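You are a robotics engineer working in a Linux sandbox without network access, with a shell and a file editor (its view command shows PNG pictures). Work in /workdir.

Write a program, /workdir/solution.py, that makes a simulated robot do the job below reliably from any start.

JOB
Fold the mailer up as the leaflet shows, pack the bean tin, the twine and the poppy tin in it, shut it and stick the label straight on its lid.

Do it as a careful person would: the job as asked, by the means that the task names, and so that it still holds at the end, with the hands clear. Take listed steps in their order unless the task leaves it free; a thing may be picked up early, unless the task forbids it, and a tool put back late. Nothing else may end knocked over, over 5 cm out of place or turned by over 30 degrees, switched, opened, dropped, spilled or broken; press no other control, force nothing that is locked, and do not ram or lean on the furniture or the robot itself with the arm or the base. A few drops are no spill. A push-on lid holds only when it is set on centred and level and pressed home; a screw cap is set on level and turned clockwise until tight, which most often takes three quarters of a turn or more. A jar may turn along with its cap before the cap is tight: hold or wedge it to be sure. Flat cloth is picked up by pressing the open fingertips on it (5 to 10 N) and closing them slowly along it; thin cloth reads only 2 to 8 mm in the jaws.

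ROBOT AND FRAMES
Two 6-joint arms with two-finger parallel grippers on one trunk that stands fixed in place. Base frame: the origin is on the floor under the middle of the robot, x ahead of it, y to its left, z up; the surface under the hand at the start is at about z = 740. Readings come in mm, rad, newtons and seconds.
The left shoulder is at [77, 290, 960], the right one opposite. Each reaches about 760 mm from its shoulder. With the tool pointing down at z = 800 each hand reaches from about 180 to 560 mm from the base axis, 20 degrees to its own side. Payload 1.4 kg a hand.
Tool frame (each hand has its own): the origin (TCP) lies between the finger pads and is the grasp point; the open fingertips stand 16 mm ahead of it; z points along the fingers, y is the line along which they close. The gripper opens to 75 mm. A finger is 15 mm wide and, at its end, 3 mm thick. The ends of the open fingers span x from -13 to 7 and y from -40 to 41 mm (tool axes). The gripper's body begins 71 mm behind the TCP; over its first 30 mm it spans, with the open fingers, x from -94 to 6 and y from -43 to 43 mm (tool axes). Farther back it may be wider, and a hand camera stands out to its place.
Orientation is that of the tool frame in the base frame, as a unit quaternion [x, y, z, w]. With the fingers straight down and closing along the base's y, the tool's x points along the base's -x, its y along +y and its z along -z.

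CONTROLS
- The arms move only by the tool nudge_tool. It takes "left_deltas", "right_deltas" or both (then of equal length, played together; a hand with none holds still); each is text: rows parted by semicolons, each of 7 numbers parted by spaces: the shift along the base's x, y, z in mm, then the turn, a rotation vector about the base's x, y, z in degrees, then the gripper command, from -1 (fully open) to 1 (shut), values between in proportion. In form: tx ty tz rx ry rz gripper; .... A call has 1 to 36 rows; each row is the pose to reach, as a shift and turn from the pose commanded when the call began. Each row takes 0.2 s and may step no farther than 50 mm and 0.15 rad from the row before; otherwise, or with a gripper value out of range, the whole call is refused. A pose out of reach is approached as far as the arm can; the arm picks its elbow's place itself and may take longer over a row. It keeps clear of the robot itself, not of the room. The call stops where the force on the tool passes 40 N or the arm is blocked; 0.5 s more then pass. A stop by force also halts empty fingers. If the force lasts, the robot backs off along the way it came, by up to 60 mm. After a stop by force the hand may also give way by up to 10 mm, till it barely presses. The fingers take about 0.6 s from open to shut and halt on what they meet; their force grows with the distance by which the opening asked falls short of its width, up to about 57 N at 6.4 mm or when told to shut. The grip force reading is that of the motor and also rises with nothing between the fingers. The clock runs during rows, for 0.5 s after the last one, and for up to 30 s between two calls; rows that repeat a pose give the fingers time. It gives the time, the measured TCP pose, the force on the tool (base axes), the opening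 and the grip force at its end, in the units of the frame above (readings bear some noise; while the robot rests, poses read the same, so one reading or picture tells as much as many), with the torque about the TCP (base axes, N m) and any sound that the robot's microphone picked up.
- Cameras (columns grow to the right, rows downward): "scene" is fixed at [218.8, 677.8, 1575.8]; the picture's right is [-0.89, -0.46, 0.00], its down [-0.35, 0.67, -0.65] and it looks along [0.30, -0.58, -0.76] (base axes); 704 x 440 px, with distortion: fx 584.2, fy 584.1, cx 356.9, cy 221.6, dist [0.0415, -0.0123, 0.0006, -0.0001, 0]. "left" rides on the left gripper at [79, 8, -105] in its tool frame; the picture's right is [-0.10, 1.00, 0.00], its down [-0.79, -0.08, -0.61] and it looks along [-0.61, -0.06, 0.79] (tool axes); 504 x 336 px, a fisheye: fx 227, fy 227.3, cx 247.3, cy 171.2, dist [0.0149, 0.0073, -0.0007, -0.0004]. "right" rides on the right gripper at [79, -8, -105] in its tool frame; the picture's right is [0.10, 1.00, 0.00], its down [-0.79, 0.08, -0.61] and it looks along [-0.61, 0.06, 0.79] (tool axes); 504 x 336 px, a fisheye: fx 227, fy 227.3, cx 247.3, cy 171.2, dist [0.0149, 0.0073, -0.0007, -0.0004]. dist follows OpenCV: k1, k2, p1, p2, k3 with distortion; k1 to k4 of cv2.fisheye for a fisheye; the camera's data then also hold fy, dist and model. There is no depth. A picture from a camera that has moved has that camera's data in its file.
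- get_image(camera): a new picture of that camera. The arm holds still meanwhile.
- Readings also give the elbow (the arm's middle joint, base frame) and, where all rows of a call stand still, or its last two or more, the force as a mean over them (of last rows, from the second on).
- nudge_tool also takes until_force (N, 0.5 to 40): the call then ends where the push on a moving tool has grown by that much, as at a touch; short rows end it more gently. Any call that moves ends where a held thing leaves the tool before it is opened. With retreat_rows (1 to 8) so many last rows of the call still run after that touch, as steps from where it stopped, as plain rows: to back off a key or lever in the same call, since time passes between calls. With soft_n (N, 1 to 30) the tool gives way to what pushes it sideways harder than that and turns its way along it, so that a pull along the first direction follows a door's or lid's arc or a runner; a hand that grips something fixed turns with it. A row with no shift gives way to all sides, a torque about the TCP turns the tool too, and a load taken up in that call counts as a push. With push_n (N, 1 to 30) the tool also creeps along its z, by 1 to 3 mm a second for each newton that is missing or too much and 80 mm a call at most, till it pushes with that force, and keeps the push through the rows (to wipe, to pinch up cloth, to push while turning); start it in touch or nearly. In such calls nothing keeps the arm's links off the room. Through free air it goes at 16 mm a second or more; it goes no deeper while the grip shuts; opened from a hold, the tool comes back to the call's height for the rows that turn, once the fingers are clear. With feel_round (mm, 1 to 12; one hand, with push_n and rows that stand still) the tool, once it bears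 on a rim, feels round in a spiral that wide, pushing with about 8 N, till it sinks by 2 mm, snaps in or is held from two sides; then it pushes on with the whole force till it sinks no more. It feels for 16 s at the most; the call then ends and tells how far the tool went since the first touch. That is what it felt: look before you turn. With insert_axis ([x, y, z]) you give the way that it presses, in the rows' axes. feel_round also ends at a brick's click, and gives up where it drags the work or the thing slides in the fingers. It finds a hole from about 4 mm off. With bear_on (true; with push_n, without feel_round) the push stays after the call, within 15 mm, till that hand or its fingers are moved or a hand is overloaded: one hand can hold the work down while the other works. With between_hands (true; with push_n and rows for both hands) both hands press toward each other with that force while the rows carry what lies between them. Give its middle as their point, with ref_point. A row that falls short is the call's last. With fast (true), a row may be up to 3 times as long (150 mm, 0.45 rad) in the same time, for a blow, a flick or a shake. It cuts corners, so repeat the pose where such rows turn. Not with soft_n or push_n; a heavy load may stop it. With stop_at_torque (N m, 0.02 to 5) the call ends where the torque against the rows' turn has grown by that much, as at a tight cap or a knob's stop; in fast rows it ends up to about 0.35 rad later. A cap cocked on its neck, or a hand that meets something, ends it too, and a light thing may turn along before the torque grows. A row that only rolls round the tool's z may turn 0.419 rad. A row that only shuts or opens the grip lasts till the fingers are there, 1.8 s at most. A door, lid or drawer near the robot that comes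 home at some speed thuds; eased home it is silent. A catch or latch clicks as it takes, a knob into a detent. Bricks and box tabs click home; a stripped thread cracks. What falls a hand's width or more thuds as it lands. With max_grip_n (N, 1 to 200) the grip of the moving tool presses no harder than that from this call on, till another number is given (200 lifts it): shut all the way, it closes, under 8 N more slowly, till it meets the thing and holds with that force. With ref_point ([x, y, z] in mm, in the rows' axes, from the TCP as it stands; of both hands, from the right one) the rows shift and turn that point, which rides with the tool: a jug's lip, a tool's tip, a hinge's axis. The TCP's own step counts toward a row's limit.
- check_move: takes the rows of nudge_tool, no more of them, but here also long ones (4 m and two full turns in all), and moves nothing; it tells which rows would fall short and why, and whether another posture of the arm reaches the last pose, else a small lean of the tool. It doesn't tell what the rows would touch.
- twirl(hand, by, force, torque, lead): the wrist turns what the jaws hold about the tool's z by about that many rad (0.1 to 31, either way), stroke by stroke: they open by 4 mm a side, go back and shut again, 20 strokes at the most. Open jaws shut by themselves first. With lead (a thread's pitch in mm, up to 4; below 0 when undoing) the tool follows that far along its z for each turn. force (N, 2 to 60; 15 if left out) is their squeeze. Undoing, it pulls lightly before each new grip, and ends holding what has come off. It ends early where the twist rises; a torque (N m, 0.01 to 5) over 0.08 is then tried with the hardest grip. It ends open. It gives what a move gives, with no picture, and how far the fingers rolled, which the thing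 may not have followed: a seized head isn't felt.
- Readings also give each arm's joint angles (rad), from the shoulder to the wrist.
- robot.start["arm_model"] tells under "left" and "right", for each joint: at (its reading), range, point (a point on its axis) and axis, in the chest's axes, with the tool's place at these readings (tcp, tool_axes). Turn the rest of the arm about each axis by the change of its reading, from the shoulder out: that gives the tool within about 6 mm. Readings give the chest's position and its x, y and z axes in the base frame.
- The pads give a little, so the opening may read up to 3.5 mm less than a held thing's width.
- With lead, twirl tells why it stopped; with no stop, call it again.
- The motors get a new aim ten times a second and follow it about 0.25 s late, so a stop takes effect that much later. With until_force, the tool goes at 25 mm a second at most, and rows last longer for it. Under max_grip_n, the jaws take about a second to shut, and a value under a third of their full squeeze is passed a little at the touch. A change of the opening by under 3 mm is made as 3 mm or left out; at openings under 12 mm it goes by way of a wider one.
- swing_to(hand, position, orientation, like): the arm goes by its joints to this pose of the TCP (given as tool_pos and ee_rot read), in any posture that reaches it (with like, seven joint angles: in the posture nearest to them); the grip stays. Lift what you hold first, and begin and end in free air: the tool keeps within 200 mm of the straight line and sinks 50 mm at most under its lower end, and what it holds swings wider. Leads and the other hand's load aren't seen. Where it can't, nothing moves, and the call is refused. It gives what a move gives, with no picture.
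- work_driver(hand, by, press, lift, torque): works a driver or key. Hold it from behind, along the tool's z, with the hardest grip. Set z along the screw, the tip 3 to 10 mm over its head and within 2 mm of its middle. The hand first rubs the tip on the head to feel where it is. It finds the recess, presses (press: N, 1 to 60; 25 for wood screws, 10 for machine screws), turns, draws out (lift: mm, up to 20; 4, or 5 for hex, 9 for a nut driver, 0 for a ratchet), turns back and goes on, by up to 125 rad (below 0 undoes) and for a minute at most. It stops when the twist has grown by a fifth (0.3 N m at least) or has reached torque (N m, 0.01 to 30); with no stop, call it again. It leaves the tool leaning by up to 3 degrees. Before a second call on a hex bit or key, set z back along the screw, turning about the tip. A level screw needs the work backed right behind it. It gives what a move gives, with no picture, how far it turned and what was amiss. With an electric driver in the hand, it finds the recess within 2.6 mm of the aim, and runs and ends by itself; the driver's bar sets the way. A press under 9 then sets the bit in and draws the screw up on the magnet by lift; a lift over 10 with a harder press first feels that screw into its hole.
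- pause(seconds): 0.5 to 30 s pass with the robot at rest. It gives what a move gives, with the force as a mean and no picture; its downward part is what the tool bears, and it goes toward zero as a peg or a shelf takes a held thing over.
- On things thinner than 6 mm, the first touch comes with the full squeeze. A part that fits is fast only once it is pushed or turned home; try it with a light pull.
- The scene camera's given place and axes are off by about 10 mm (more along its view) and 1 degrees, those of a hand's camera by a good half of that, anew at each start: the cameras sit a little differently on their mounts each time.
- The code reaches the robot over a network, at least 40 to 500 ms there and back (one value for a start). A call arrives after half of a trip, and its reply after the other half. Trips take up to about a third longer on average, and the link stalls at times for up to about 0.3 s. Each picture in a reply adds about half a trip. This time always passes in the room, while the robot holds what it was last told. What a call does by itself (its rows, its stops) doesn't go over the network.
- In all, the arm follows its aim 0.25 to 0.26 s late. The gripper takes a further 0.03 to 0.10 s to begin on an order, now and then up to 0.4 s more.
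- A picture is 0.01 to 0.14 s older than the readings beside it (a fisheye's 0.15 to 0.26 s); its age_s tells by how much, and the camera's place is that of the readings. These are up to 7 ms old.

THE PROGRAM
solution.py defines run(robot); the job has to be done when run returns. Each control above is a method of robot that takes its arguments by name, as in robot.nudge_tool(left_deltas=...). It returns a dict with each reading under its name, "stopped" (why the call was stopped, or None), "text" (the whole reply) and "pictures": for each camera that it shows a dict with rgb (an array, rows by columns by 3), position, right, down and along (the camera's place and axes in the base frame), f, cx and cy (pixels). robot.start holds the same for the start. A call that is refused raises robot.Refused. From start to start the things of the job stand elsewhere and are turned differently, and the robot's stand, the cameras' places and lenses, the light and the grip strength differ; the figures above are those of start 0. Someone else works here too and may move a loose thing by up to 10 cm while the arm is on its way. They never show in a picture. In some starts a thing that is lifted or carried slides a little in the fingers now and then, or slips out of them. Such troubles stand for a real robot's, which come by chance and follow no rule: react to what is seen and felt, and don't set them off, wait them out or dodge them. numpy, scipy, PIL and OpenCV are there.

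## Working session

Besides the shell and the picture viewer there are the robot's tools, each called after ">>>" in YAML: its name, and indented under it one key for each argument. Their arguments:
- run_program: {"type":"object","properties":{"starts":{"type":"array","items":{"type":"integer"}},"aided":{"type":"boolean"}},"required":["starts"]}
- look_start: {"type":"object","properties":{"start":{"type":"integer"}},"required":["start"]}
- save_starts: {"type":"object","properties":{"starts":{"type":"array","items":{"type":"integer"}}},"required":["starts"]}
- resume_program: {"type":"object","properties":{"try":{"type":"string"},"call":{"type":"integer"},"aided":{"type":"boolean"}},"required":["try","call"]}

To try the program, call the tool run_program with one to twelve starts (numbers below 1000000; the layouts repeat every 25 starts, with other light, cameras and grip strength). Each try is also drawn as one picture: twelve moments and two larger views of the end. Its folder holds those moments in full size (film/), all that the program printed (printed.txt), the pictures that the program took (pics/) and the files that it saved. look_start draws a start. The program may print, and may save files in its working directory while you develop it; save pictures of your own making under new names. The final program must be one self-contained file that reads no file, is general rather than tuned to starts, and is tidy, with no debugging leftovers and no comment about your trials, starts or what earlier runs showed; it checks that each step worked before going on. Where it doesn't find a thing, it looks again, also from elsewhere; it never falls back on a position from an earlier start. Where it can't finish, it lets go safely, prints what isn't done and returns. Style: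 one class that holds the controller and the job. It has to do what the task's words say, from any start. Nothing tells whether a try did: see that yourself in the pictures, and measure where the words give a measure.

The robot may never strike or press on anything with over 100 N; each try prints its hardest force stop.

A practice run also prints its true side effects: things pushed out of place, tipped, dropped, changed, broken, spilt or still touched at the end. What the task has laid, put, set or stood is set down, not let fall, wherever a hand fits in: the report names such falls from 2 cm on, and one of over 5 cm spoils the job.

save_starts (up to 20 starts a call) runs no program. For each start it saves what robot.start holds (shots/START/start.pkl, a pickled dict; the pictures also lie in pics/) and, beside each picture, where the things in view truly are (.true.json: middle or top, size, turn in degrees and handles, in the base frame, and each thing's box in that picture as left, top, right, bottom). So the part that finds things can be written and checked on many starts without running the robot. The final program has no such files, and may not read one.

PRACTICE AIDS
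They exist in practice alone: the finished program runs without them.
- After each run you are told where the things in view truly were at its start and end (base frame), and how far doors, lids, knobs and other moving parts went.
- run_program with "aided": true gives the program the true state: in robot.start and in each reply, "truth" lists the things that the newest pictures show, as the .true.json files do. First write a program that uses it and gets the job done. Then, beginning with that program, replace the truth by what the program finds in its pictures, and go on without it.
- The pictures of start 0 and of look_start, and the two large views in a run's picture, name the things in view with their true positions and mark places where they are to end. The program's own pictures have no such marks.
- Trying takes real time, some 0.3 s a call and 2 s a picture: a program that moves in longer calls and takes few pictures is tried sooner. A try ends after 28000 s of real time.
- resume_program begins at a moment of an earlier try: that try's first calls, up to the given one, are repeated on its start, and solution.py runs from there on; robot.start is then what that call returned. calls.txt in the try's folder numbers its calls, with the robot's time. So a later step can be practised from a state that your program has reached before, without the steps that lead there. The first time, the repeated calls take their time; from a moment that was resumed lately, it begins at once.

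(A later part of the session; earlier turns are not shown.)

```bash
cd /workdir/src; cat p2_vision.py; cat p4_see.py
```

```text
# ---------------------------------------------------------------- pictures

CARD_TINT = np.array([0.46, 0.21])      # logs of green over red and of green over blue, in white light
MAP_CORNER, MAP_CELL, MAP_SIZE = np.array([60., -620]), 4., (225, 320)


def project(view, points):
    lens = view.lens
    x, y, z = np.moveaxis((np.asarray(points, float) - view.eye) @ view.axes, -1, 0)
    k = lens['dist']
    if lens['model'] == 'fisheye':
        radius = np.hypot(x, y) + 1e-9
        angle = np.arctan2(radius, z)
        scale = angle * np.polyval([*k[3::-1], 1], angle ** 2) / radius
    else:
        z = np.maximum(z, 1e-6)
        scale = np.polyval([k[1], k[0], 1], np.minimum((x * x + y * y) / z ** 2, 2)) / z
    return np.stack([lens['cx'] + lens['f'] * x * scale, lens['cy'] + lens['fy'] * y * scale], -1)


def sight_lines(view, pixels):
    """Unit vectors from the camera through these pixels."""
    lens = view.lens
    x, y = (pixels[..., 0] - lens['cx']) / lens['f'], (pixels[..., 1] - lens['cy']) / lens['fy']
    fisheye = lens['model'] == 'fisheye'
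    terms = [*lens['dist'][3 if fisheye else 1::-1], 1]
    seen = radius = np.hypot(x, y) + 1e-9
    for _ in range(5):
        radius = seen / np.polyval(terms, radius ** 2)
    angle = radius if fisheye else np.arctan(radius)
    return np.stack([x * np.sin(angle) / seen, y * np.sin(angle) / seen, np.cos(angle)], -1) @ view.axes.T


def onto_level(view, lines, height=TABLE):
    """Where lines of sight meet a level plane (x and y)."""
    return view.eye[:2] + lines[..., :2] * (height - view.eye[2]) / np.minimum(lines[..., 2:], -1e-3)


def sample(image, pixels):
    flat = np.asarray(pixels, np.float32).reshape(len(pixels), -1, 2)
    return cv2.remap(image, flat, None, cv2.INTER_LINEAR).reshape(pixels.shape[:-1])


def tints(rgb):
    smooth = cv2.GaussianBlur(rgb.astype(np.float32), (0, 0), 0.7) + 4
    return smooth, np.log(smooth[..., 1:2] / smooth[..., ::2])


def colour_cast(rgb):
    """The camera's colour cast, from the green card."""
    smooth, tint = tints(rgb)
    card = (tint[..., 0] > 0.28) & (tint[..., 1] > 0) & (smooth[..., 1] > 70)
    return np.median(tint[card], axis=0) - CARD_TINT if card.sum() > 5000 else None


def colour_layers(rgb, cast):
    """Images that tell green card, wood and the rest apart."""
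    smooth, tint = tints(rgb)
    over_red, over_blue = np.moveaxis(tint - cast, -1, 0).astype(np.float32)
    bright = smooth[..., 1]
    green = (over_red > 0.22) & (over_blue > 0.07) & (bright > 22)
    wood = (over_red < -0.05) & (over_red > -0.35) & (over_blue > 0.11) & (over_blue < 0.6) & (bright > 35)
    return dict(over_red=over_red, over_blue=over_blue, bright=bright, green=green, wood=wood,
                excess=bright * (1 - np.exp(-over_red)))


def usable_part(view):
    """The picture without its rim and without the gripper that carries the camera."""
    blind = np.pad(np.zeros(np.subtract(view.green.shape, 2), bool), 1, constant_values=True)
    if view.camera != 'scene':
        dark = np.uint8((view.bright < 105) & ~view.green & ~view.wood)
        dark = cv2.connectedComponents(cv2.morphologyEx(dark, cv2.MORPH_OPEN, np.ones((5, 5), np.uint8)))[1]
        own = np.unique(dark[-8, [20, dark.shape[1] // 2, -20]])
        blind |= np.isin(dark, own[own > 0])
    return np.float32(cv2.dilate(np.uint8(blind), np.ones((9, 9), np.uint8)) == 0)


def map_points():
    cells = np.stack(np.indices(MAP_SIZE), -1) * MAP_CELL + MAP_CORNER
    return np.dstack([cells, np.full(MAP_SIZE, TABLE)])


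def drawn(outlines):
    """A map of the table with these outlines filled in."""
    image = np.zeros(MAP_SIZE, np.uint8)
    for outline in outlines:
        cells = (np.asarray(outline)[:, :2] - MAP_CORNER) / MAP_CELL
        cv2.fillPoly(image, [np.round(cells[:, ::-1] * 16).clip(-3e4, 3e4).astype(np.int32)], 1, shift=4)
    return image


def from_above(view, layer):
    return sample(np.float32(layer), project(view, map_points()))


# ---------------------------------------------------------------- fitting the mailer to pictures

def edge_marks(spacing=7):
    """Points along all panel edges: their panel, place in the flat blank and direction."""
    parts, places, directions = [], [], []
    for part, (*_, outline) in enumerate(PANELS.values()):
        corners = np.array([(x, y, 0) for x, y in outline])
        for start, end in zip(corners, np.roll(corners, -1, axis=0)):
            count = int(np.linalg.norm(end - start) // spacing)
            parts += [part] * count
            places += [start + (end - start) * (k + 0.5) / count for k in range(count)]
            directions += [unit(end - start)] * count
    return np.array(parts), np.array(places), np.array(directions)


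def blank_raster():
    """Which panel each square millimetre of the flat blank belongs to, as a bit."""
    raster = np.zeros((480, 520), np.int32)
    for part, (*_, outline) in enumerate(PANELS.values()):
        filled = cv2.fillPoly(np.zeros(raster.shape, np.uint8),
                              [np.int32(np.round((np.array(outline) + RASTER_ZERO)[:, ::-1] * 16))], 1, shift=4)
        raster |= filled.astype(np.int32) << part
    return raster


def carried_by():
    """[panel, crease]: whether folding that crease moves that panel."""
    table = np.eye(len(PARTS), dtype=bool)
    for part, parent in enumerate(PARENTS):
        if parent is not None:
            table[part] |= table[parent]
    return table


RASTER_ZERO = np.array([145, 260])
MARK_PARTS, MARK_PLACES, MARK_DIRECTIONS = edge_marks()
RASTER, CARRIED = blank_raster(), carried_by()


def depths(frames, eye, lines):
    """[panel, line]: how far along each line of sight each panel is met (inf: not at all)."""
    turns, shifts = frames
    start = np.einsum('kij,ki->kj', turns, eye - shifts)[:, None]
    along = lines @ turns
    depth = -start[..., 2] / (along[..., 2] + 1e-12)
    cells = np.clip(start[..., :2] + depth[..., None] * along[..., :2] + RASTER_ZERO + 0.5,
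                    0, np.array(RASTER.shape) - 1).astype(int)
    hit = RASTER[cells[..., 0], cells[..., 1]] >> np.arange(len(PARTS))[:, None] & 1
    return np.where((hit > 0) & (depth > 0), depth, np.inf)


def unhidden(view, lines, distances):
    """Whether things this far along the lines of sight are clear of the arms."""
    offsets = view.arms[:, :3] - view.eye
    along = lines @ offsets.T
    aside = (offsets ** 2).sum(1) - along ** 2
    return ~((aside < view.arms[:, 3] ** 2) & (along > 0) & (along < np.reshape(distances, (-1, 1)))).any(1)


def silhouette(view, frames):
    """Edge marks on the mailer's outline as this camera sees it, with their outward normals in the picture."""
    turns, shifts = frames[0][MARK_PARTS], frames[1][MARK_PARTS]
    middle = np.einsum('nij,nj->ni', turns, MARK_PLACES) + shifts
    facing = np.sign(((view.eye - middle) * turns[..., 2]).sum(1, keepdims=True))
    points = middle + facing * turns[..., 2] * CARD / 2
    pixels = project(view, middle)
    tangents = project(view, middle + np.einsum('nij,nj->ni', turns, MARK_DIRECTIONS)) - pixels
    normals = tangents[:, ::-1] * [1, -1] / (np.linalg.norm(tangents, axis=1, keepdims=True) + 1e-9)
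    ahead, behind = (np.isfinite(depths(frames, view.eye, sight_lines(view, pixels + normals * k))).any(0)
                     for k in (2.5, -2.5))
    distances = np.linalg.norm(middle - view.eye, axis=1)
    keep = ((ahead != behind) & (sample(view.usable, pixels) > 0.99)
            & unhidden(view, (middle - view.eye) / distances[:, None], distances))
    return MARK_PARTS[keep], points[keep], np.where(ahead[:, None], -normals, normals)[keep]


def edge_offsets(view, pixels, normals, reach):
    """How far along each normal the green ends, and how far that edge is trusted."""
    offsets = np.arange(-reach - 3, reach + 3.01, 0.5)
    line = pixels[:, None] + offsets[:, None] * normals[:, None]
    over_red, excess = sample(view.over_red, line), sample(view.excess, line)
    fall = excess[:, 4:-8] - excess[:, 8:-4]
    score = np.where((over_red[:, :-12] > 0.24) & (over_red[:, 12:] < 0.12), fall, 0)
    best = (score * (1 - 0.3 * np.abs(offsets[6:-6]) / reach)).argmax(1).clip(1, fall.shape[1] - 2)
    rows = np.arange(len(best))
    before, peak, after = fall[rows, best - 1], fall[rows, best], fall[rows, best + 1]
    fine = np.clip((before - after) / (2 * (before + after - 2 * peak) - 1e-9), -1, 1)
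    trust = np.where(over_red[rows, best + 12] < -0.05, 1, 0.25) * (score[rows, best] > 0)
    return offsets[6:-6][best] + fine / 2, trust


def corrected(view, change):
    """The view with its camera shifted (mm) and turned (rad)."""
    return Record(**{**vars(view), 'eye': view.eye + change[:3], 'axes': rotation(change[3:]) @ view.axes})


def fit_edges(views, state, spread, reaches):
    """Fit the state (known to within spread) and each camera's pose to the edges of the green card."""
    size = len(state)
    scale = np.concatenate([spread, *(np.repeat(view.doubt, 3) for view in views)])
    solution = np.zeros(len(scale))
    for reach in reaches:
        change = solution * scale
        frames = panel_frames(state + change[:size])
        axes = np.einsum('kij,kj->ki', frames[0], CREASE_AXES)
        pivots = np.einsum('kij,kj->ki', frames[0], CREASE_POINTS) + frames[1]
        blocks, misses, trusts = [], [], []
        for k, view in enumerate(views):
            own = slice(size + 6 * k, size + 6 * k + 6)
            view = corrected(view, change[own])
            parts, points, normals = silhouette(view, frames)
            if len(parts) == 0:
                continue
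            pixels = project(view, points)
            miss, trust = edge_offsets(view, pixels, normals, reach)
            slope = np.column_stack([((project(view, points + step) - pixels) * normals).sum(1) for step in np.eye(3)])
            block = np.zeros((len(parts), len(scale)))
            block[:, :3] = slope
            block[:, 3:6] = np.radians(np.cross(points - state[:3], slope) @ yawed(state[5]))
            block[:, 6:size] = np.radians((np.cross(points[:, None] - pivots, slope[:, None]) * axes).sum(2)) * CARRIED[parts]
            block[:, own] = -np.hstack([slope, np.cross(points - view.eye, slope)])
            blocks.append(block * scale), misses.append(miss), trusts.append(trust)
        if not blocks:
            return Record(state=state, found=0, share=0, spread=spread)
        block, miss, trust = np.vstack(blocks), np.concatenate(misses), np.concatenate(trusts)
        move, noise = np.zeros(len(scale)), max(1, reach / 4)
        for _ in range(4):
            weight = trust / (1 + ((miss - block @ move) / noise) ** 2) ** 2 / noise ** 2
            normal = block.T @ (block * weight[:, None]) + np.eye(len(scale))
            move = np.linalg.solve(normal, block.T @ (weight * miss) - solution)
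        solution += move
    found = int(((trust > 0) & (np.abs(miss - block @ move) < 1.5)).sum())
    change, covariance = solution * scale, np.linalg.inv(normal) * np.outer(scale, scale)
    return Record(state=state + change[:size], spread=np.sqrt(np.diag(covariance))[:size], found=found,
                  share=found / len(miss), camera=change[size:size + 6], camera_cover=covariance[size:size + 6, size:size + 6])


def green_votes(view):
    """1 where a picture shows card, -1 where it shows the table, near 0 where something else may hide either."""
    return np.where(view.green, 1, np.where(view.wood, -1, -0.25 * (view.bright > 90))) * view.usable


def best_state(views, candidates, costs):
    """The candidate whose silhouette covers the green best, less its cost."""
    scores = -np.array(costs, float)
    frames = [panel_frames(state) for state in candidates]
    corners = np.vstack([np.vstack(panel_outlines(state)) for state in candidates])
    for view in views:
        pixels = project(view, corners)
        low, high = (np.clip(bound, 0, view.bright.shape[::-1]).astype(int) for bound in (pixels.min(0) - 15, pixels.max(0) + 15))
        grid = np.stack(np.meshgrid(*(np.arange(a, b, 4) for a, b in zip(low, high))), -1).reshape(-1, 2)
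        votes, lines = green_votes(view)[grid[:, 1], grid[:, 0]], sight_lines(view, grid)
        keep = (votes != 0) & ((votes > 0) | unhidden(view, lines, np.inf))
        scores += [np.isfinite(depths(frame, view.eye, lines[keep])).any(0) @ votes[keep] for frame in frames]
    return candidates[int(scores.argmax())]


def search_table(view, state, yaws):
    """The state moved to wherever on the table its silhouette matches the green best."""
    votes, best = np.pad(from_above(view, green_votes(view)), 60), (-np.inf, state)
    for yaw in yaws:
        trial = state.copy()
        trial[5] += yaw
        shadow = drawn(onto_level(view, outline - view.eye) for outline in panel_outlines(trial))
        column, row, width, height = cv2.boundingRect(shadow)
        if width > 0:
            match = cv2.matchTemplate(votes, np.float32(shadow[row:row + height, column:column + width]), cv2.TM_CCORR)
            trial[:2] += (np.array(np.unravel_index(match.argmax(), match.shape)) - 60 - [row, column]) * MAP_CELL
            best = max(best, (match.max(), trial), key=lambda pair: pair[0])
    return best[1]


# ---------------------------------------------------------------- the goods and the label

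TIN = np.array([(x, y, z) for x in (-35, 35) for y in (-24, 24) for z in (10, 16)], float)      # its coloured lid
REEL = np.array([(*level(angle)[:2] * 27, z) for angle in range(0, 360, 15) for z in (2, 17)])
GOODS = {'bean tin': TIN, 'twine': REEL, 'poppy tin': TIN}
LABEL_LENGTH, LABEL_WIDTH, FEEDER_HEIGHT = 91., 110., 75.
LABEL = np.array([(x * LABEL_LENGTH / 2, y * LABEL_WIDTH / 2, FEEDER_HEIGHT) for x in (-1, 1) for y in (-1, 1)])
FEEDER = np.array([(x, y, 0.) for x, y in oblong(-46, 96, -60, 60)])       # with the label, about its middle
COMPASS = np.array([level(angle)[:2] for angle in range(0, 360, 8)])


def colour_of(view, name):
    """The pixels that may have the colour of a thing, and those that surely have."""
    red, blue = view.over_red, view.over_blue
    if name == 'bean tin':
        by_poppy_tin = cv2.dilate(np.uint8(colour_of(view, 'poppy tin')[1]), np.ones((15, 15), np.uint8))
        strength = -(red + 0.6 * blue) / 0.13 * (blue > -0.12) * (by_poppy_tin == 0)
    elif name == 'poppy tin':
        strength = -blue / 0.1 * (red < -0.02)
    elif name == 'twine':
        strength = red / 0.18 * (blue > 0.12)
    else:
        strength = 2. * ((np.abs(red) < 0.1) & (np.abs(blue) < 0.1) & (view.bright > 140) | (view.bright > 240))
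    strength = strength * (view.bright > 18) * view.usable
    return strength > 1, strength > 1.9


def blobs(mask, sure):
    """The border pixels of each patch in a mask that has sure pixels; small gaps do not part a patch."""
    mask, square = np.uint8(mask), np.ones((3, 3), np.uint8)
    patches = cv2.connectedComponents(cv2.dilate(mask, square))[1]
    rows, columns = np.nonzero(mask - cv2.erode(mask, square))
    borders = [np.c_[columns, rows][patches[rows, columns] == k] for k in np.flatnonzero(np.bincount(patches[sure]) > 15)]
    return [border.astype(float) for border in borders if len(border) > 35]


def fit_shape(view, contour, shape):
    """Place and yaw of a convex shape on the table that fills a contour, and by how much it misses."""
    height = TABLE + shape[:, 2].max()
    outline = onto_level(view, sight_lines(view, contour), height)
    extents = (outline @ COMPASS.T).max(0)
    place, yaw = np.r_[(outline.min(0) + outline.max(0)) / 2, TABLE], 0
    for span in (90, 8, 1.5):
        trials = []
        for angle in yaw + np.linspace(-span, span, 19):
            corners = onto_level(view, place + shape @ yawed(angle).T - view.eye, height)
            gaps = extents - (corners @ COMPASS.T).max(0)
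            shift = 2 * gaps @ COMPASS / len(COMPASS)
            trials.append((np.std(gaps - COMPASS @ shift), angle, gaps.mean(), shift))
        miss, yaw, excess, shift = min(trials, key=lambda trial: trial[0])
        place[:2] += shift
    return Record(place=place, yaw=wrapped(yaw, 180), miss=np.hypot(miss, excess / 2))


    # ------------------------------------------------------------ seeing

    def arm_spheres(self, hand):
        """Balls (x, y, z, radius) that cover an arm."""
        place, turn, points, _ = chain(hand, self.read_joints(hand)[0])
        links = np.vstack([np.linspace(points[k], points[k + 1], 6) for k in (1, 2, 3)])
        half = self.opening(hand) / 2
        parts = np.array([(-44, 0, -140, 45), (-44, 0, -85, 62), (-20, 0, -35, 28 + half / 2), (0, half, 0, 16),
                          (0, -half, 0, 16), (85, 0, -113, 30), (35, 0, -116, 20)])
        return np.vstack([np.c_[links, np.full(len(links), 55)], np.c_[place + parts[:, :3] @ turn.T, parts[:, 3]]])

    def camera_pose(self, sight, calibration):
        values = calibration[UNKNOWNS[sight.camera]]
        if sight.camera == 'scene':
            return sight.given[0] + values[:3], rotation(values[3:]) @ sight.given[1]
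        return hand_camera(sight.camera, values, *true_pose(sight.camera, values, *sight.given))

    def see(self, camera):
        """A new picture with its colour layers and the camera's pose."""
        picture = self.robot.get_image(camera=camera)['pictures'][camera]
        if self.casts.get(camera) is None:
            self.casts[camera] = colour_cast(picture['rgb'])
        view = Record(camera=camera, lens={key: picture[key] for key in ('model', 'dist', 'f', 'fy', 'cx', 'cy')},
                      **colour_layers(picture['rgb'], 0 if self.casts[camera] is None else self.casts[camera]))
        if camera == 'scene':
            left, _, right = np.linalg.svd(np.column_stack([picture[key] for key in ('right', 'down', 'along')]))
            view.given, view.doubt = (np.array(picture['position'], float), left @ right), (1, 0.001)
        else:
            view.given = self.read_joints(camera)
            view.doubt = (4, 0.012) if self.arms[camera].load.any() else (1, 0.003)
        view.usable = usable_part(view)
        view.arms = np.vstack([self.arm_spheres(hand) for hand in HANDS if hand != camera])
        view.eye, view.axes = self.camera_pose(view, self.calibration)
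        return view

    def angle(self, crease):
        return self.state[SLOT[crease]]

    def expect(self, angles):
        for crease, angle in angles.items():
            self.state[SLOT[crease]] = angle

    def estimate(self, views, unsure):
        """Fit the mailer to pictures; `unsure` gives the range of the creases that may have changed much."""
        state = self.state.copy()
        spread = np.r_[12, 12, 0.7, 0.6, 0.6, 4, 0.3, np.full(len(PARTS) - 1, 4.)]
        spread[[SLOT[hand + ' top'] for hand in HANDS]] = 0.3
        for crease in unsure:
            spread[SLOT[crease]] = 10
        for crease, angle in self.locked.items():
            state[SLOT[crease]], spread[SLOT[crease]] = angle, 0.2
        for reaches in ((12, 7), (7, 4, 3)):
            for crease, (low, high) in unsure.items():
                trials = np.tile(state, (int((high - low) / 4) + 2, 1))
                trials[1:, SLOT[crease]] = np.linspace(low, high, len(trials) - 1)
                if crease == 'base':
                    trials[:, SLOT['back']] = np.maximum(trials[:, SLOT['back']], trials[:, SLOT['base']])
                often_hidden = crease.endswith(('ear', 'wing'))
                state = best_state(views, trials, 0.4 * often_hidden * np.abs(trials[:, SLOT[crease]] - self.angle(crease)))
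            fit = fit_edges(views, state, spread, reaches)
            state = fit.state
        return fit

    def look(self, hand, stance=HIGH_VIEW, unsure=None):
        """Find the mailer's place and folds anew, if need be from elsewhere and all over the table."""
        unsure = {crease: span for crease, span in (unsure or {}).items() if crease not in self.locked}
        for where in (stance, FRONT_VIEW, HIGH_VIEW):
            self.fly(hand, *where)
            views = [self.see(camera) for camera in (hand, OTHER[hand], 'scene')]
            fit, known = self.estimate(views, unsure), self.state
            for view in (views[0], views[2]):
                if fit.share < 0.55:
                    self.state = search_table(view, known, range(-60, 61, 5))
                    fit = max(fit, self.estimate(views, unsure), key=lambda one: one.found)
            self.state = known
            if fit.share >= 0.55 and fit.found > 40:
                self.state = fit.state
                return
        raise RuntimeError('the mailer cannot be made out')

    # ------------------------------------------------------------ calibration on the flat mailer

    def misfit(self, sight, calibration):
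        """Weighted gap between where the model puts a camera and where its picture of the blank does."""
        x, y, yaw = calibration[sight.blank]
        eye, axes = self.camera_pose(sight, calibration)
        return sight.weight @ np.r_[eye - [x, y, 0] - yawed(yaw) @ sight.eye, rotvec(axes @ (yawed(yaw) @ sight.axes).T)]

    def measure_blank(self, view):
        """The camera's pose as the outline of the flat blank tells it."""
        view.doubt = 20, 0.08
        fit = fit_edges([view], self.state, np.zeros(len(SLOT)), (20, 14, 9, 5, 3, 3))
        if fit.share < 0.7:
            seen = search_table(view, self.state, range(-12, 13, 3))
            turn = yawed(self.state[5] - seen[5])
            view.eye, view.axes = self.state[:3] + turn @ (view.eye - seen[:3]), turn @ view.axes
            fit = fit_edges([view], self.state, np.zeros(len(SLOT)), (20, 14, 9, 5, 3, 3))
        return fit

    def learn(self, view):
        """Add a picture of the flat blank to the calibration."""
        fit = self.measure_blank(view)
        if fit.share < 0.7 or fit.found < 60:
            return False
        view, back = corrected(view, fit.camera), yawed(-self.state[5])
        cover = fit.camera_cover + np.diag([0.4] * 3 + [0.0015] * 3) ** 2
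        sight = Record(camera=view.camera, given=view.given, blank=len(self.guess) - np.array([3, 2, 1]),
                       eye=back @ (view.eye - [*self.state[:2], 0]), axes=back @ view.axes,
                       weight=np.linalg.cholesky(np.linalg.inv(cover)).T)
        sight.columns = np.r_[UNKNOWNS[view.camera], sight.blank]
        nudges = np.diag(self.guess_size)[sight.columns] / 100
        sight.slopes = np.column_stack([self.misfit(sight, self.calibration + nudge) - self.misfit(sight, self.calibration - nudge)
                                        for nudge in nudges]) * 50
        self.sights.append(sight)
        self.adjust()
        return True

    def adjust(self):
        """Robust least squares over all sights for both arms, the scene camera and the blank's places."""
        for forgiving in (False, True):
            normal, pull = np.eye(len(self.guess)), (self.guess - self.calibration) / self.guess_size
            misfits = [self.misfit(sight, self.calibration) for sight in self.sights]
            scatter = max(1, np.median([misfit @ misfit for misfit in misfits]) / 5)
            for sight, misfit in zip(self.sights, misfits):
                weight = 1 / (scatter + misfit @ misfit / 60) if forgiving else 1
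                normal[np.ix_(sight.columns, sight.columns)] += weight * sight.slopes.T @ sight.slopes
                pull[sight.columns] -= weight * sight.slopes.T @ misfit
            self.calibration = self.calibration + np.linalg.solve(normal, pull) * self.guess_size
        self.state = flat_state(*self.calibration[-3:])

    def safe_pose(self, hand, joints):
        """Whether the hand is well off the table, the label feeder, the leaflet and the trunk."""
        place, turn = forward(hand, joints)
        x, y, z = (place + HAND_CORNERS @ turn.T).T
        return bool(np.all((z > np.where((y > 160) | (x < 205), 885, 800)) & (x < 610)))

    def viewpoint(self, hand):
        """Joint angles for a picture of the blank from a random side, safely reached."""
        centre, axes = self.site('left')
        for _ in range(3000):
            tip = centre + axes @ self.random.uniform((-60, -130, 65), (140, 130, 180))
            turn = yawed(heading(tip - shoulder(hand))) @ leaning(self.random.uniform((-8, -42, -105), (40, 42, 105)))
            joints, margin = inverse(hand, tip - turn @ TIP, turn)
            eye, camera = hand_camera(hand, np.zeros(42), tip, turn)
            x, y, _ = axes.T @ (eye + camera[:, 2] * (TABLE - eye[2]) / min(camera[2, 2], -0.1) - centre)
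            if margin > 0.08 and camera[2, 2] < -0.55 and eye[2] > 860 and -60 < x < 240 and abs(y) < 150 and all(
                    self.safe_pose(hand, part) for part in np.linspace(self.arms[hand].joints, joints, 12)[1:]):
                return joints
        raise RuntimeError('there is no room to look at the mailer')

    def learn_friction(self, hand):
        """How far each joint trails its command in either direction."""
        arm = self.arms[hand]
        arm.trails.append((arm.motion, inverse(hand, *arm.sent)[0] - self.read_joints(hand)[0]))
        motions, trails = np.moveaxis(arm.trails, 0, -1)
        low, high = (np.array([np.median([*trails[k][motions[k] * sign > 0.9], FRICTION_BIAS[k] + sign * FRICTION_LAG[k]])
                               for k in range(6)]) for sign in (-1, 1))
        arm.bias, arm.lag = (high + low) / 2, (high - low) / 2

    def find_blank(self):
        """The flat mailer as the scene camera sees it, with the arms out of the way."""
        for hand in ('right', 'left'):
            self.go_aside(hand)
        for _ in range(3):
            view = self.see('scene')
            view.doubt = view.doubt if self.sights else (15, 0.025)
            state = search_table(view, flat_state(400, 0, 0), range(-180, 180, 5))
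            fit = fit_edges([view], state, np.r_[20, 20, 0, 0, 0, 5, np.zeros(len(PARTS))], (12, 8, 5, 3, 3))
            if fit.share > 0.6 and fit.found > 80:
                self.state = fit.state
                return view
        raise RuntimeError('the flat mailer is not found')

    def calibrate(self, counts):
        """Picture the flat blank from many sides; begin again if it is moved meanwhile."""
        view = self.find_blank()
        for _ in range(3):
            before = list(self.sights), self.guess, self.guess_size, self.calibration
            place = self.state[[0, 1, 5]]
            self.guess, self.calibration = np.r_[self.guess, place], np.r_[self.calibration, place]
            self.guess_size = np.r_[self.guess_size, 50, 50, 5]
            self.learn(view)
            learnt = [self.calibrate_hand(hand, count) for hand, count in counts.items()]
            assumed = self.state
            view = self.find_blank()
            if all(learnt) and np.all(np.abs(self.state - assumed)[[0, 1, 5]] < (4, 4, 1.2)):
                return view
            self.sights, self.guess, self.guess_size, self.calibration = before
            view = self.find_blank()
        raise RuntimeError('the arms cannot be calibrated')

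    def calibrate_hand(self, hand, count):
        self.park(OTHER[hand])
        self.travel(hand, [350, 130 * SIDE[hand], 940], leaning((0, 0, 0)), FULL_GAP)
        good = 0
        for _ in range(2 * count):
            if good < count:
                self.sweep(hand, self.viewpoint(hand))
                self.learn_friction(hand)
                good += self.learn(self.see(hand))
        self.travel(hand, [350, 130 * SIDE[hand], 960], leaning((0, 0, 0)))
        self.travel(hand, [300, 300 * SIDE[hand], 985], leaning((0, 0, 0)))
        return good == count

    def survey_table(self, view):
        """The table's near and right edges, and how far it is free behind the mailer."""
        top = cv2.morphologyEx(np.uint8(from_above(view, view.wood | view.green) > 0.5), cv2.MORPH_CLOSE, np.ones((3, 3), np.uint8))
        regions = cv2.connectedComponents(top)[1]
        top = regions == np.bincount(regions[top > 0]).argmax()
        wood = top & (from_above(view, view.wood) > 0.5)
        x, y = map_points()[:, 0, 0], map_points()[0, :, 1]
        lane = top[x > 600][:, (y > -130) & (y < 60)]
        self.table = Record(near=x[np.argmax(wood.sum(1) > 12)], right=y[np.argmax(wood.sum(0) > 20)],
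                            far=np.percentile(x[x > 600][lane.argmin(0)], 35) - MAP_CELL / 2)
```

```bash
cd /workdir/src; cat p3_control.py; cat p5_goods.py
```

```text
# ---------------------------------------------------------------- the controller and the job

def step(at=None, lean=None, **more):
    """A waypoint in the mailer's frame, with y outward on the moving hand's side; see MailerJob.waypoint."""
    return dict(at=at, lean=lean, **more)


def wait(rows):
    return step(rows=rows)


# Stances (fingertips, lean) from which a hand's camera sees the mailer.
LOW_VIEW = (-15, 175, 170), (8, 8, -75)
HIGH_VIEW = (-30, 205, 235), (8, 28, -75)
FRONT_VIEW = (-70, 150, 235), (15, 15, -40)
LABEL_VIEW = (25, 65, 185), (0, 33, -90)
# Places of the fingertips that leave the scene camera's view free.
ASIDE = {'left': np.array([235, 50, 985.]), 'right': np.array([240, -500, 985.])}
UNKNOWNS = {'left': np.arange(42), 'right': np.arange(42, 84), 'scene': np.arange(84, 90)}


class MailerJob:
    def __init__(self, robot):
        self.robot = robot
        self.reading = robot.start
        self.random = np.random.default_rng(1)
        self.casts = {}
        self.clicks = 0
        self.reviving = False
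        self.sights = []
        self.guess = np.zeros(90)
        self.guess_size = np.r_[ERROR_SIZES, ERROR_SIZES, [15] * 3, [0.025] * 3]
        self.calibration = self.guess.copy()
        self.state = flat_state(0, 0, 0)
        self.locked = {}
        self.holder = self.carried = None
        self.things = {}
        self.arms = {}
        for hand in HANDS:
            self.arms[hand] = Record(lag=FRICTION_LAG, bias=FRICTION_BIAS, trails=[], lean=(0, 0, 0), gap=FULL_GAP,
                                     astray=True, extra=np.zeros(3))
            self.take_over(hand)

    # ------------------------------------------------------------ readings

    def read_pose(self, hand):
        return (np.array(self.reading[hand + '_tool_pos'], float),
                Rotation.from_quat(self.reading[hand + '_ee_rot']).as_matrix())

    def read_joints(self, hand):
        """The joint angles, and for each the way it last moved (it trails its command)."""
        joints = inverse(hand, *self.read_pose(hand))[0]
        return joints, np.tanh((inverse(hand, *self.arms[hand].sent)[0] - joints) / 0.008)

    def errors(self, hand):
        return self.calibration[UNKNOWNS[hand]]

    def pose(self, hand):
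        """Where the fingertips are, and the tool's axes."""
        return true_pose(hand, self.errors(hand), *self.read_joints(hand))

    def opening(self, hand):
        return self.reading[hand + '_opening']

    def take_over(self, hand):
        """Go on from where the arm stands."""
        arm = self.arms[hand]
        arm.sent = self.read_pose(hand)
        arm.joints, arm.motion, arm.load = self.read_joints(hand)[0], np.zeros(6), np.zeros(6)
        arm.goal = self.pose(hand)

    def anchor(self, hand, turned=False):
        """Make the place where the fingertips have come to rest their goal."""
        arm = self.arms[hand]
        tip, turn = self.pose(hand)
        arm.goal = tip, turn if turned else arm.goal[1]
        arm.joints = self.solve(hand, *arm.goal, arm.motion)

    # ------------------------------------------------------------ moving

    def solve(self, hand, tip, turn, motion):
        """Joint readings at which the fingertips really have this pose."""
        turn = within_reach(hand, tip, turn)
        aim, aim_turn = tip - turn @ TIP, turn
        for _ in range(3):
            got, got_turn = true_pose(hand, self.errors(hand), inverse(hand, aim, aim_turn)[0], motion)
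            aim, aim_turn = aim + (tip - turn @ TIP) - (got - got_turn @ TIP), turn @ got_turn.T @ aim_turn
        tip = aim + aim_turn @ TIP
        turn = within_reach(hand, tip, aim_turn)
        joints, margin = inverse(hand, tip - turn @ TIP, turn)
        if margin < -0.3:
            raise RuntimeError(f'the {hand} hand cannot reach {np.round(tip)}')
        return joints

    def play(self, hand, plan, **options):
        """Run through (joints, gap, load), commanding ahead by the joints' friction and by their give under the load."""
        arm, rows = self.arms[hand], []
        for joints, gap, load in plan:
            arm.motion = np.clip(arm.motion + (joints - arm.joints) / 0.002, -1, 1)
            arm.joints, arm.gap, arm.load = joints, gap, load
            ahead = joints + arm.bias + arm.motion * arm.lag + tip_jacobian(hand, joints) @ load / STIFFNESS
            pose = clear_of_trunk(*forward(hand, np.clip(ahead, JOINT_LOW + 0.01, JOINT_HIGH - 0.01)))
            rows.append((*pose, 1 - 2 * gap / FULL_GAP))
        for _ in range(12):
            if not rows:
                return True
            rows = short_rows(arm.sent, rows)
            batch, rows = rows[:36], rows[36:]
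            deltas = ';'.join(' '.join(f'{value:.2f}' for value in (
                *(place - arm.sent[0]), *np.degrees(rotvec(turn @ arm.sent[1].T)), grip)) for place, turn, grip in batch)
            self.reading = self.robot.nudge_tool(**{hand + '_deltas': deltas}, **options)
            stopped, text = self.reading['stopped'], self.reading['text']
            self.clicks += text.count('click')
            poses, arm.sent = [arm.sent, *batch], batch[-1][:2]
            slipped = re.search(r'row (\d+).*left the tool', text)
            short = re.search(r'out of reach.*?row (\d+).*?short by ([\d.]+) mm', text)
            if stopped:
                arm.sent, arm.astray = self.read_pose(hand), True
                self.press_again(OTHER[hand])
                if not slipped:
                    break
                rows = batch[int(slipped[1]) - 1:] + rows
            elif short:
                row, arm.astray = int(short[1]), True
                arm.sent = short_of(*poses[row - 1:row + 1], float(short[2]))
                rows = batch[row:] + rows
        sent = arm.sent
        self.take_over(hand)
        arm.sent = sent
        return False

    def press_again(self, hand):
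        """A stop of either hand makes both go slack."""
        arm = self.arms[hand]
        arm.sent, arm.astray = self.read_pose(hand), True
        if arm.load.any() and not self.reviving:
            self.reviving = True
            self.play(hand, [(arm.joints, arm.gap, arm.load * share) for share in (0.5, 1)])
            self.reviving = False

    def glide(self, hand, *waypoints, **options):
        """Straight lines through waypoints in the room.

        Each may give: tip, turn, gap, load (force and torque to press with), pace (mm a row) and least rows.
        """
        arm, plan = self.arms[hand], []
        pose, gap, load, joints, motion = arm.goal, arm.gap, arm.load, arm.joints, arm.motion
        for point in waypoints:
            goal = np.array(point.get('tip', pose[0]), float), point.get('turn', pose[1])
            gap, new_load = point.get('gap', gap), np.r_[point.get('load', load), 0, 0, 0][:6]
            count = max(int(strides(pose, goal, point.get('pace', 10), 0.1)) + 1, point.get('rows', 1))
            for k, part in enumerate(between(pose, goal, count), 1):
                before, joints = joints, self.solve(hand, *part, motion)
                motion = np.clip(motion + (joints - before) / 0.002, -1, 1)
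                plan.append((joints, gap, load + (new_load - load) * k / count))
            pose, load = goal, new_load
        arm.goal = pose
        return self.play(hand, plan, **options)

    def sweep(self, hand, joints, gap=None):
        """Through free air, evenly in all joints."""
        arm = self.arms[hand]
        poses = [forward(hand, part) for part in np.linspace(arm.joints, joints, 11)]
        count = int(10 * max(strides(a, b, 40, 0.12) for a, b in zip(poses, poses[1:]))) + 1
        arm.goal = true_pose(hand, self.errors(hand), joints, np.zeros(6))
        return self.play(hand, [(part, arm.gap if gap is None else gap, np.zeros(6))
                                for part in [*np.linspace(arm.joints, joints, count + 1)[1:], joints]])

    def swing(self, hand, place, turn):
        """Let the robot itself plan the way; this also makes its commanded pose known."""
        like = np.insert(inverse(hand, place, turn)[0], 2, 0)
        self.reading = self.robot.swing_to(hand=hand, position=place.tolist(), like=like.tolist(),
                                           orientation=Rotation.from_matrix(turn).as_quat().tolist())
        self.take_over(hand)
        if not self.reading['stopped']:
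            self.arms[hand].sent = place, turn
        self.arms[hand].astray = False

    def travel(self, hand, tip, turn, gap=None):
        if self.arms[hand].astray:
            place, axes = self.read_pose(hand)
            with suppress(self.robot.Refused):
                self.swing(hand, place + (25 if place[2] < 940 else -25) * UP, axes)
        return self.sweep(hand, self.solve(hand, np.asarray(tip, float), turn, np.zeros(6)), gap)

    def slide(self, hand, end, turn, press):
        """Draw what the fingertips are on along the table, pushing harder for as long as they lag."""
        way, push = unit(end - self.arms[hand].goal[0]), 0.35 * press
        self.glide(hand, dict(load=-press * UP, rows=3))
        for _ in range(4):
            self.glide(hand, dict(load=push * way - press * UP), dict(tip=end, turn=turn, pace=12), {})
            lag = (end - self.pose(hand)[0]) @ way
            if lag < 6:
                break
            push += min(2, 0.07 * lag)
        self.anchor(hand)

    def park(self, hand):
        self.travel(hand, [270, 430 * SIDE[hand], 985], leaning((0, 0, 0)))

    def go_aside(self, hand):
        self.travel(hand, ASIDE[hand], yawed(heading(ASIDE[hand] - shoulder(hand))) @ leaning((0, 0, 0)))

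    # ------------------------------------------------------------ moving about the mailer

    def site(self, hand):
        """Origin and axes of the mailer's frame; for the right hand it is mirrored."""
        return np.r_[self.state[:2], TABLE + CARD / 2], yawed(self.state[5]) * [1, SIDE[hand], 1]

    def waypoint(self, hand, at=None, lean=None, push=None, twist=NO_PUSH, finger=0, **more):
        """A step as a waypoint in the room.

        `at` is where the middle of the fingertips is to be, or with `finger`, the point
        that far along the closing line; `push` and `twist` are what the hand presses with.
        """
        arm, side = self.arms[hand], SIDE[hand]
        origin, axes = self.site(hand)
        if lean is not None:
            arm.lean = lean
        more['turn'] = axes @ leaning(arm.lean) * [1, side, 1]
        if at is not None:
            more['tip'] = origin + axes @ at - more['turn'][:, 1] * side * finger
        if push is not None:
            more['load'] = np.r_[axes @ push, side * axes @ twist]
        return more

    def move(self, hand, *steps, **options):
        return self.glide(hand, *(self.waypoint(hand, **one) for one in steps), **options)

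    def fly(self, hand, at, lean, gap=None, finger=0):
        point = self.waypoint(hand, at, lean, finger=finger)
        return self.travel(hand, point['tip'], point['turn'], gap)

    def insist(self, hand, one):
        """A step with the extra push (4 N at most) that the lag in the steps before has asked for."""
        arm = self.arms[hand]
        point = self.waypoint(hand, **one)
        point['load'] = point['load'] + np.r_[arm.extra, 0, 0, 0]
        self.glide(hand, point, {})
        slopes = tip_jacobian(hand, arm.joints)[:, :3]
        give = 1000 * slopes.T @ (slopes / STIFFNESS[:, None]) + 1.5 * np.eye(3)
        lag = arm.goal[0] - self.pose(hand)[0]
        extra = arm.extra + 0.7 * np.linalg.solve(give, unit(lag) * max(0, np.linalg.norm(lag) - 2))
        arm.extra = unit(extra) * min(4, np.linalg.norm(extra))

    def where(self, hand):
        """The fingertips in the mailer's frame."""
        origin, axes = self.site(hand)
        return axes.T @ (self.pose(hand)[0] - origin)

    def rise(self, hand, height):
        """Stop pressing and go up, drawing back as far as the arm's reach demands."""
        tip, turn = self.arms[hand].goal
        top, back = np.r_[tip[:2], max(tip[2], TABLE + height)], level(heading(shoulder(hand) - tip))
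        top = max((top + back * k for k in range(0, 130, 10)), key=lambda place: min(0, reach_margin(hand, place, turn)))
        self.glide(hand, dict(load=NO_PUSH), dict(tip=top, pace=25))

    def bear_down(self, hand, force):
        """Press down and stay so; friction in the joints may trip the force stop, then press less."""
        for less in (0, 3, 6):
            if self.move(hand, step(push=(0, 0, less - force), rows=3)):
                return

    def hold_down(self, hand, at, lean, force, gap, height):
        self.fly(hand, (*at, height), lean, gap)
        self.move(hand, step((*at, 12), pace=20), step((*at, 3), pace=4))
        self.bear_down(hand, force)

    def until(self, what, done, act, tries=3):
        """Act till `done` holds."""
        for attempt in range(tries):
            if done():
                return
            act(attempt)
        if not done():
            raise RuntimeError(what)

    # ------------------------------------------------------------ finding the goods and the label

    def spot(self, view, name):
        """The best match for a thing in a picture, or None."""
        mask, sure = colour_of(view, name)
        if name == 'twine':
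            card = np.zeros(mask.shape, np.uint8)
            lines = sight_lines(view, np.c_[columns, rows])
            card[rows, columns] = np.isfinite(depths(panel_frames(self.state), view.eye, lines)).any(0)
            mask &= cv2.dilate(card, np.ones((9, 9), np.uint8)) == 0
        fits = []
        for contour in blobs(mask, sure & mask):
            fit = fit_shape(view, contour, GOODS.get(name, LABEL))
            x, y, _ = fit.place
            sides = (150, 580) if name == 'label' else (self.table.right - 60, 330)
            if self.table.near - 30 < x < self.table.far + 70 and sides[0] < y < sides[1] and (x < self.table.far or y < -200):
                fits.append(fit)
        return min(fits, key=lambda fit: fit.miss, default=None)

    def search(self, name, tolerance=14):
        """Look for a thing with the scene camera, then from above its side of the table; False if it is not found."""
        hand = 'left' if name == 'label' else 'right'
        best = None
        for x, y, roll in ((0, 0, 0), (330, 270, 50), (450, 330, 0), (330, 340, -70)):
            if x:
                self.travel(hand, [x, y * SIDE[hand], 960], yawed(roll * SIDE[hand]) @ leaning((3, 0, 0)), FULL_GAP)
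            seen = self.spot(self.see(hand if x else 'scene'), name)
            best = min(filter(None, (best, seen)), key=lambda fit: fit.miss, default=None)
            if best and best.miss < 3.5:
                break
        if best is None or best.miss > tolerance:
            return False
        self.things[name] = best
        return True

    def find(self, name):
        if not self.search(name):
            raise RuntimeError(f'the {name} is not found')

    def footprint(self, name, margin=0):
        thing, shape = self.things[name], GOODS.get(name, FEEDER)
        corners = cv2.convexHull(np.float32(shape[:, :2]))[:, 0]
        corners = corners * (1 + margin / np.abs(corners).max(0))
        return corners @ yawed(thing.yaw)[:2, :2].T + thing.place[:2]

    def distance_map(self, without, outlines=()):
        """For each place on the table, the distance to the mailer, the other goods and these outlines."""
        taken = drawn([*panel_outlines(self.state), *outlines,
                       *(self.footprint(name) for name in self.things if name != without)])
        return cv2.distanceTransform(1 - taken, cv2.DIST_L2, 5) * MAP_CELL

    # ------------------------------------------------------------ handling the goods

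    def grasp(self, name, pitches):
        """Tool axes for taking a thing across its width, or None if it is out of reach or hemmed in."""
        thing = self.things[name]
        others = [np.float32(self.footprint(other)) for other in self.things if other != name]
        others += [np.float32(outline[:, :2]) for outline in panel_outlines(self.state) if outline[:, 2].max() > TABLE + 25]
        for pitch in pitches:
            choices = []
            for yaw in range(-105, 106, 15) if name == 'twine' else (thing.yaw - 180, thing.yaw, thing.yaw + 180):
                turn = yawed(yaw) @ leaning((pitch, 0, 0))
                tip = thing.place + 4 * UP
                margin = min(reach_margin('right', tip - turn[:, 2] * back, turn) for back in (0, 110))
                room = min((-cv2.pointPolygonTest(other, (tip + turn[:, 1] * k)[:2].tolist(), True)
                            for other in others for k in (-37, 37)), default=99)
                corners = tip + (HAND_CORNERS - TIP) @ turn.T
                if margin > 0.04 and room > 5 and corners[:, 0].min() > TRUNK_FRONT + 10:
                    choices.append((min(margin, 0.4) + min(room, 30) / 100, yaw, turn))
            if choices:
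                return max(choices)[2]
        return None

    def drag_pose(self, name):
        """Tool axes with which the shut fingertips reach the top of a thing."""
        return reaching('right', [self.things[name].place + 8 * UP], 90)[1]

    def hover(self, name, pitches):
        """Stand over a thing till the hand's camera confirms its place; gives the grasp, if there is one."""
        for _ in range(5):
            before, grasp = self.things[name], self.grasp(name, pitches)
            turn = self.drag_pose(name) if grasp is None else grasp
            self.travel('right', before.place + 25 * UP - 100 * turn[:, 2], turn, FULL_GAP)
            seen = self.spot(self.see('right'), name)
            if seen is None or seen.miss > 8:
                self.rise('right', 220)
                self.find(name)
                continue
            self.things[name] = seen
            if np.linalg.norm(seen.place - before.place) < 12 and (name == 'twine' or abs(wrapped(seen.yaw - before.yaw, 180)) < 12):
                return self.grasp(name, pitches)
        raise RuntimeError(f'the {name} does not show clearly')

    def free_place(self, name, outlines, cost):
        """The best place within easy reach where a thing is clear of all else."""
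        points = map_points()
        x, y = points[..., 0], points[..., 1]
        reach = np.linalg.norm(points[..., :2] - shoulder('right')[:2], axis=-1)
        allowed = ((reach > 250) & (reach < 528) & (y < -60) & (y > self.table.right + 40)
                   & (x > max(self.table.near + 45, 290)) & (x < self.table.far - 50))
        crowding = np.maximum(0, 48 - self.distance_map(name, outlines))
        return points.reshape(-1, 3)[np.where(allowed, cost(points) + 30 * crowding, np.inf).argmin()]

    def draw_nearer(self, name):
        """Slide a thing to a free place nearer by with the fingertips on its top."""
        start, turn = self.things[name].place, self.drag_pose(name)
        free = self.distance_map(name)

        def cost(points):
            passing = [sample(free, ((start + (points - start) * part)[..., :2] - MAP_CORNER)[..., ::-1] / MAP_CELL)
                       for part in (0.3, 0.5, 0.75)]
            return (np.linalg.norm(points - [430, -320, TABLE], axis=-1) + 0.5 * np.linalg.norm(points - start, axis=-1)
                    + 6 * np.maximum(0, 40 - np.min(passing, axis=0)))

        goal, top = self.free_place(name, [], cost), GOODS[name][:, 2].max() * UP
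        touch = level(heading(start - shoulder('right'))) * (-14 if name == 'twine' else 0) + top
        self.travel('right', start + touch + 25 * UP - 45 * turn[:, 2], turn, 0)
        self.glide('right', dict(tip=start + touch + 12 * UP), dict(tip=start + touch, pace=4))
        self.slide('right', goal + touch, turn, 9)
        self.rise('right', 90)
        self.things[name].place = goal

    def holding(self):
        return 40 < self.opening('right') < 60

    def pick(self, name, pitches):
        """Take a thing by its sides and lift it."""
        for _ in range(7):
            turn = self.hover(name, pitches)
            if turn is None:
                self.draw_nearer(name)
                continue
            tip = self.things[name].place + 4 * UP
            self.glide('right', dict(tip=tip + 45 * UP, turn=turn, pace=20), dict(tip=tip + 22 * UP, pace=6), {})
            drift = (self.pose('right')[0] - self.arms['right'].goal[0]) * [0.6, 0.6, 0]
            self.glide('right', dict(tip=tip - drift, pace=4), dict(gap=0, rows=6), max_grip_n=22)
            if self.holding():
                self.glide('right', dict(tip=tip + 38 * UP))
            if self.holding():
                self.carried = name, turn
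                return
            self.glide('right', dict(gap=FULL_GAP, rows=4), dict(tip=tip + 60 * UP), max_grip_n=200)
        raise RuntimeError(f'the {name} cannot be picked up')

    def set_aside(self, outlines=()):
        """Set the thing in the hand down at a free place; if it is lost on the way, find where it lies."""
        (name, turn), self.carried = self.carried, None
        goal = self.free_place(name, outlines, lambda points: np.linalg.norm(points - [560, -380, TABLE], axis=-1))
        above = np.r_[goal[:2], self.arms['right'].goal[0][2]]
        self.glide('right', dict(tip=above, turn=yawed(-heading(turn[:, 2])) @ turn, pace=20))
        if self.holding():
            self.glide('right', dict(tip=goal + 12 * UP, pace=6), dict(tip=goal + 2 * UP, pace=3), dict(load=-2 * UP, rows=2))
            self.things[name] = Record(place=goal, yaw=0)
        lost = not self.holding()
        self.glide('right', dict(gap=68, rows=4), dict(load=NO_PUSH), dict(tip=goal + 60 * UP, pace=15), max_grip_n=200)
        if lost:
            self.rise('right', 220)
            self.find(name)

    def clear_away(self, outlines):
        """Set the goods that lie within these outlines, or awkwardly, down beside them."""
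        zone = drawn(outlines)
        for attempt in range(8):
            in_the_way = [name for name in GOODS if (drawn([self.footprint(name, 4)]) & zone).any()
                          or attempt < 3 and self.grasp(name, [12]) is None]
            if not in_the_way:
                return
            self.pick(min(in_the_way, key=lambda name: np.linalg.norm(self.things[name].place - shoulder('right'))), (16, 23, 30))
            self.set_aside(outlines)
        raise RuntimeError('the goods cannot be cleared away')
```

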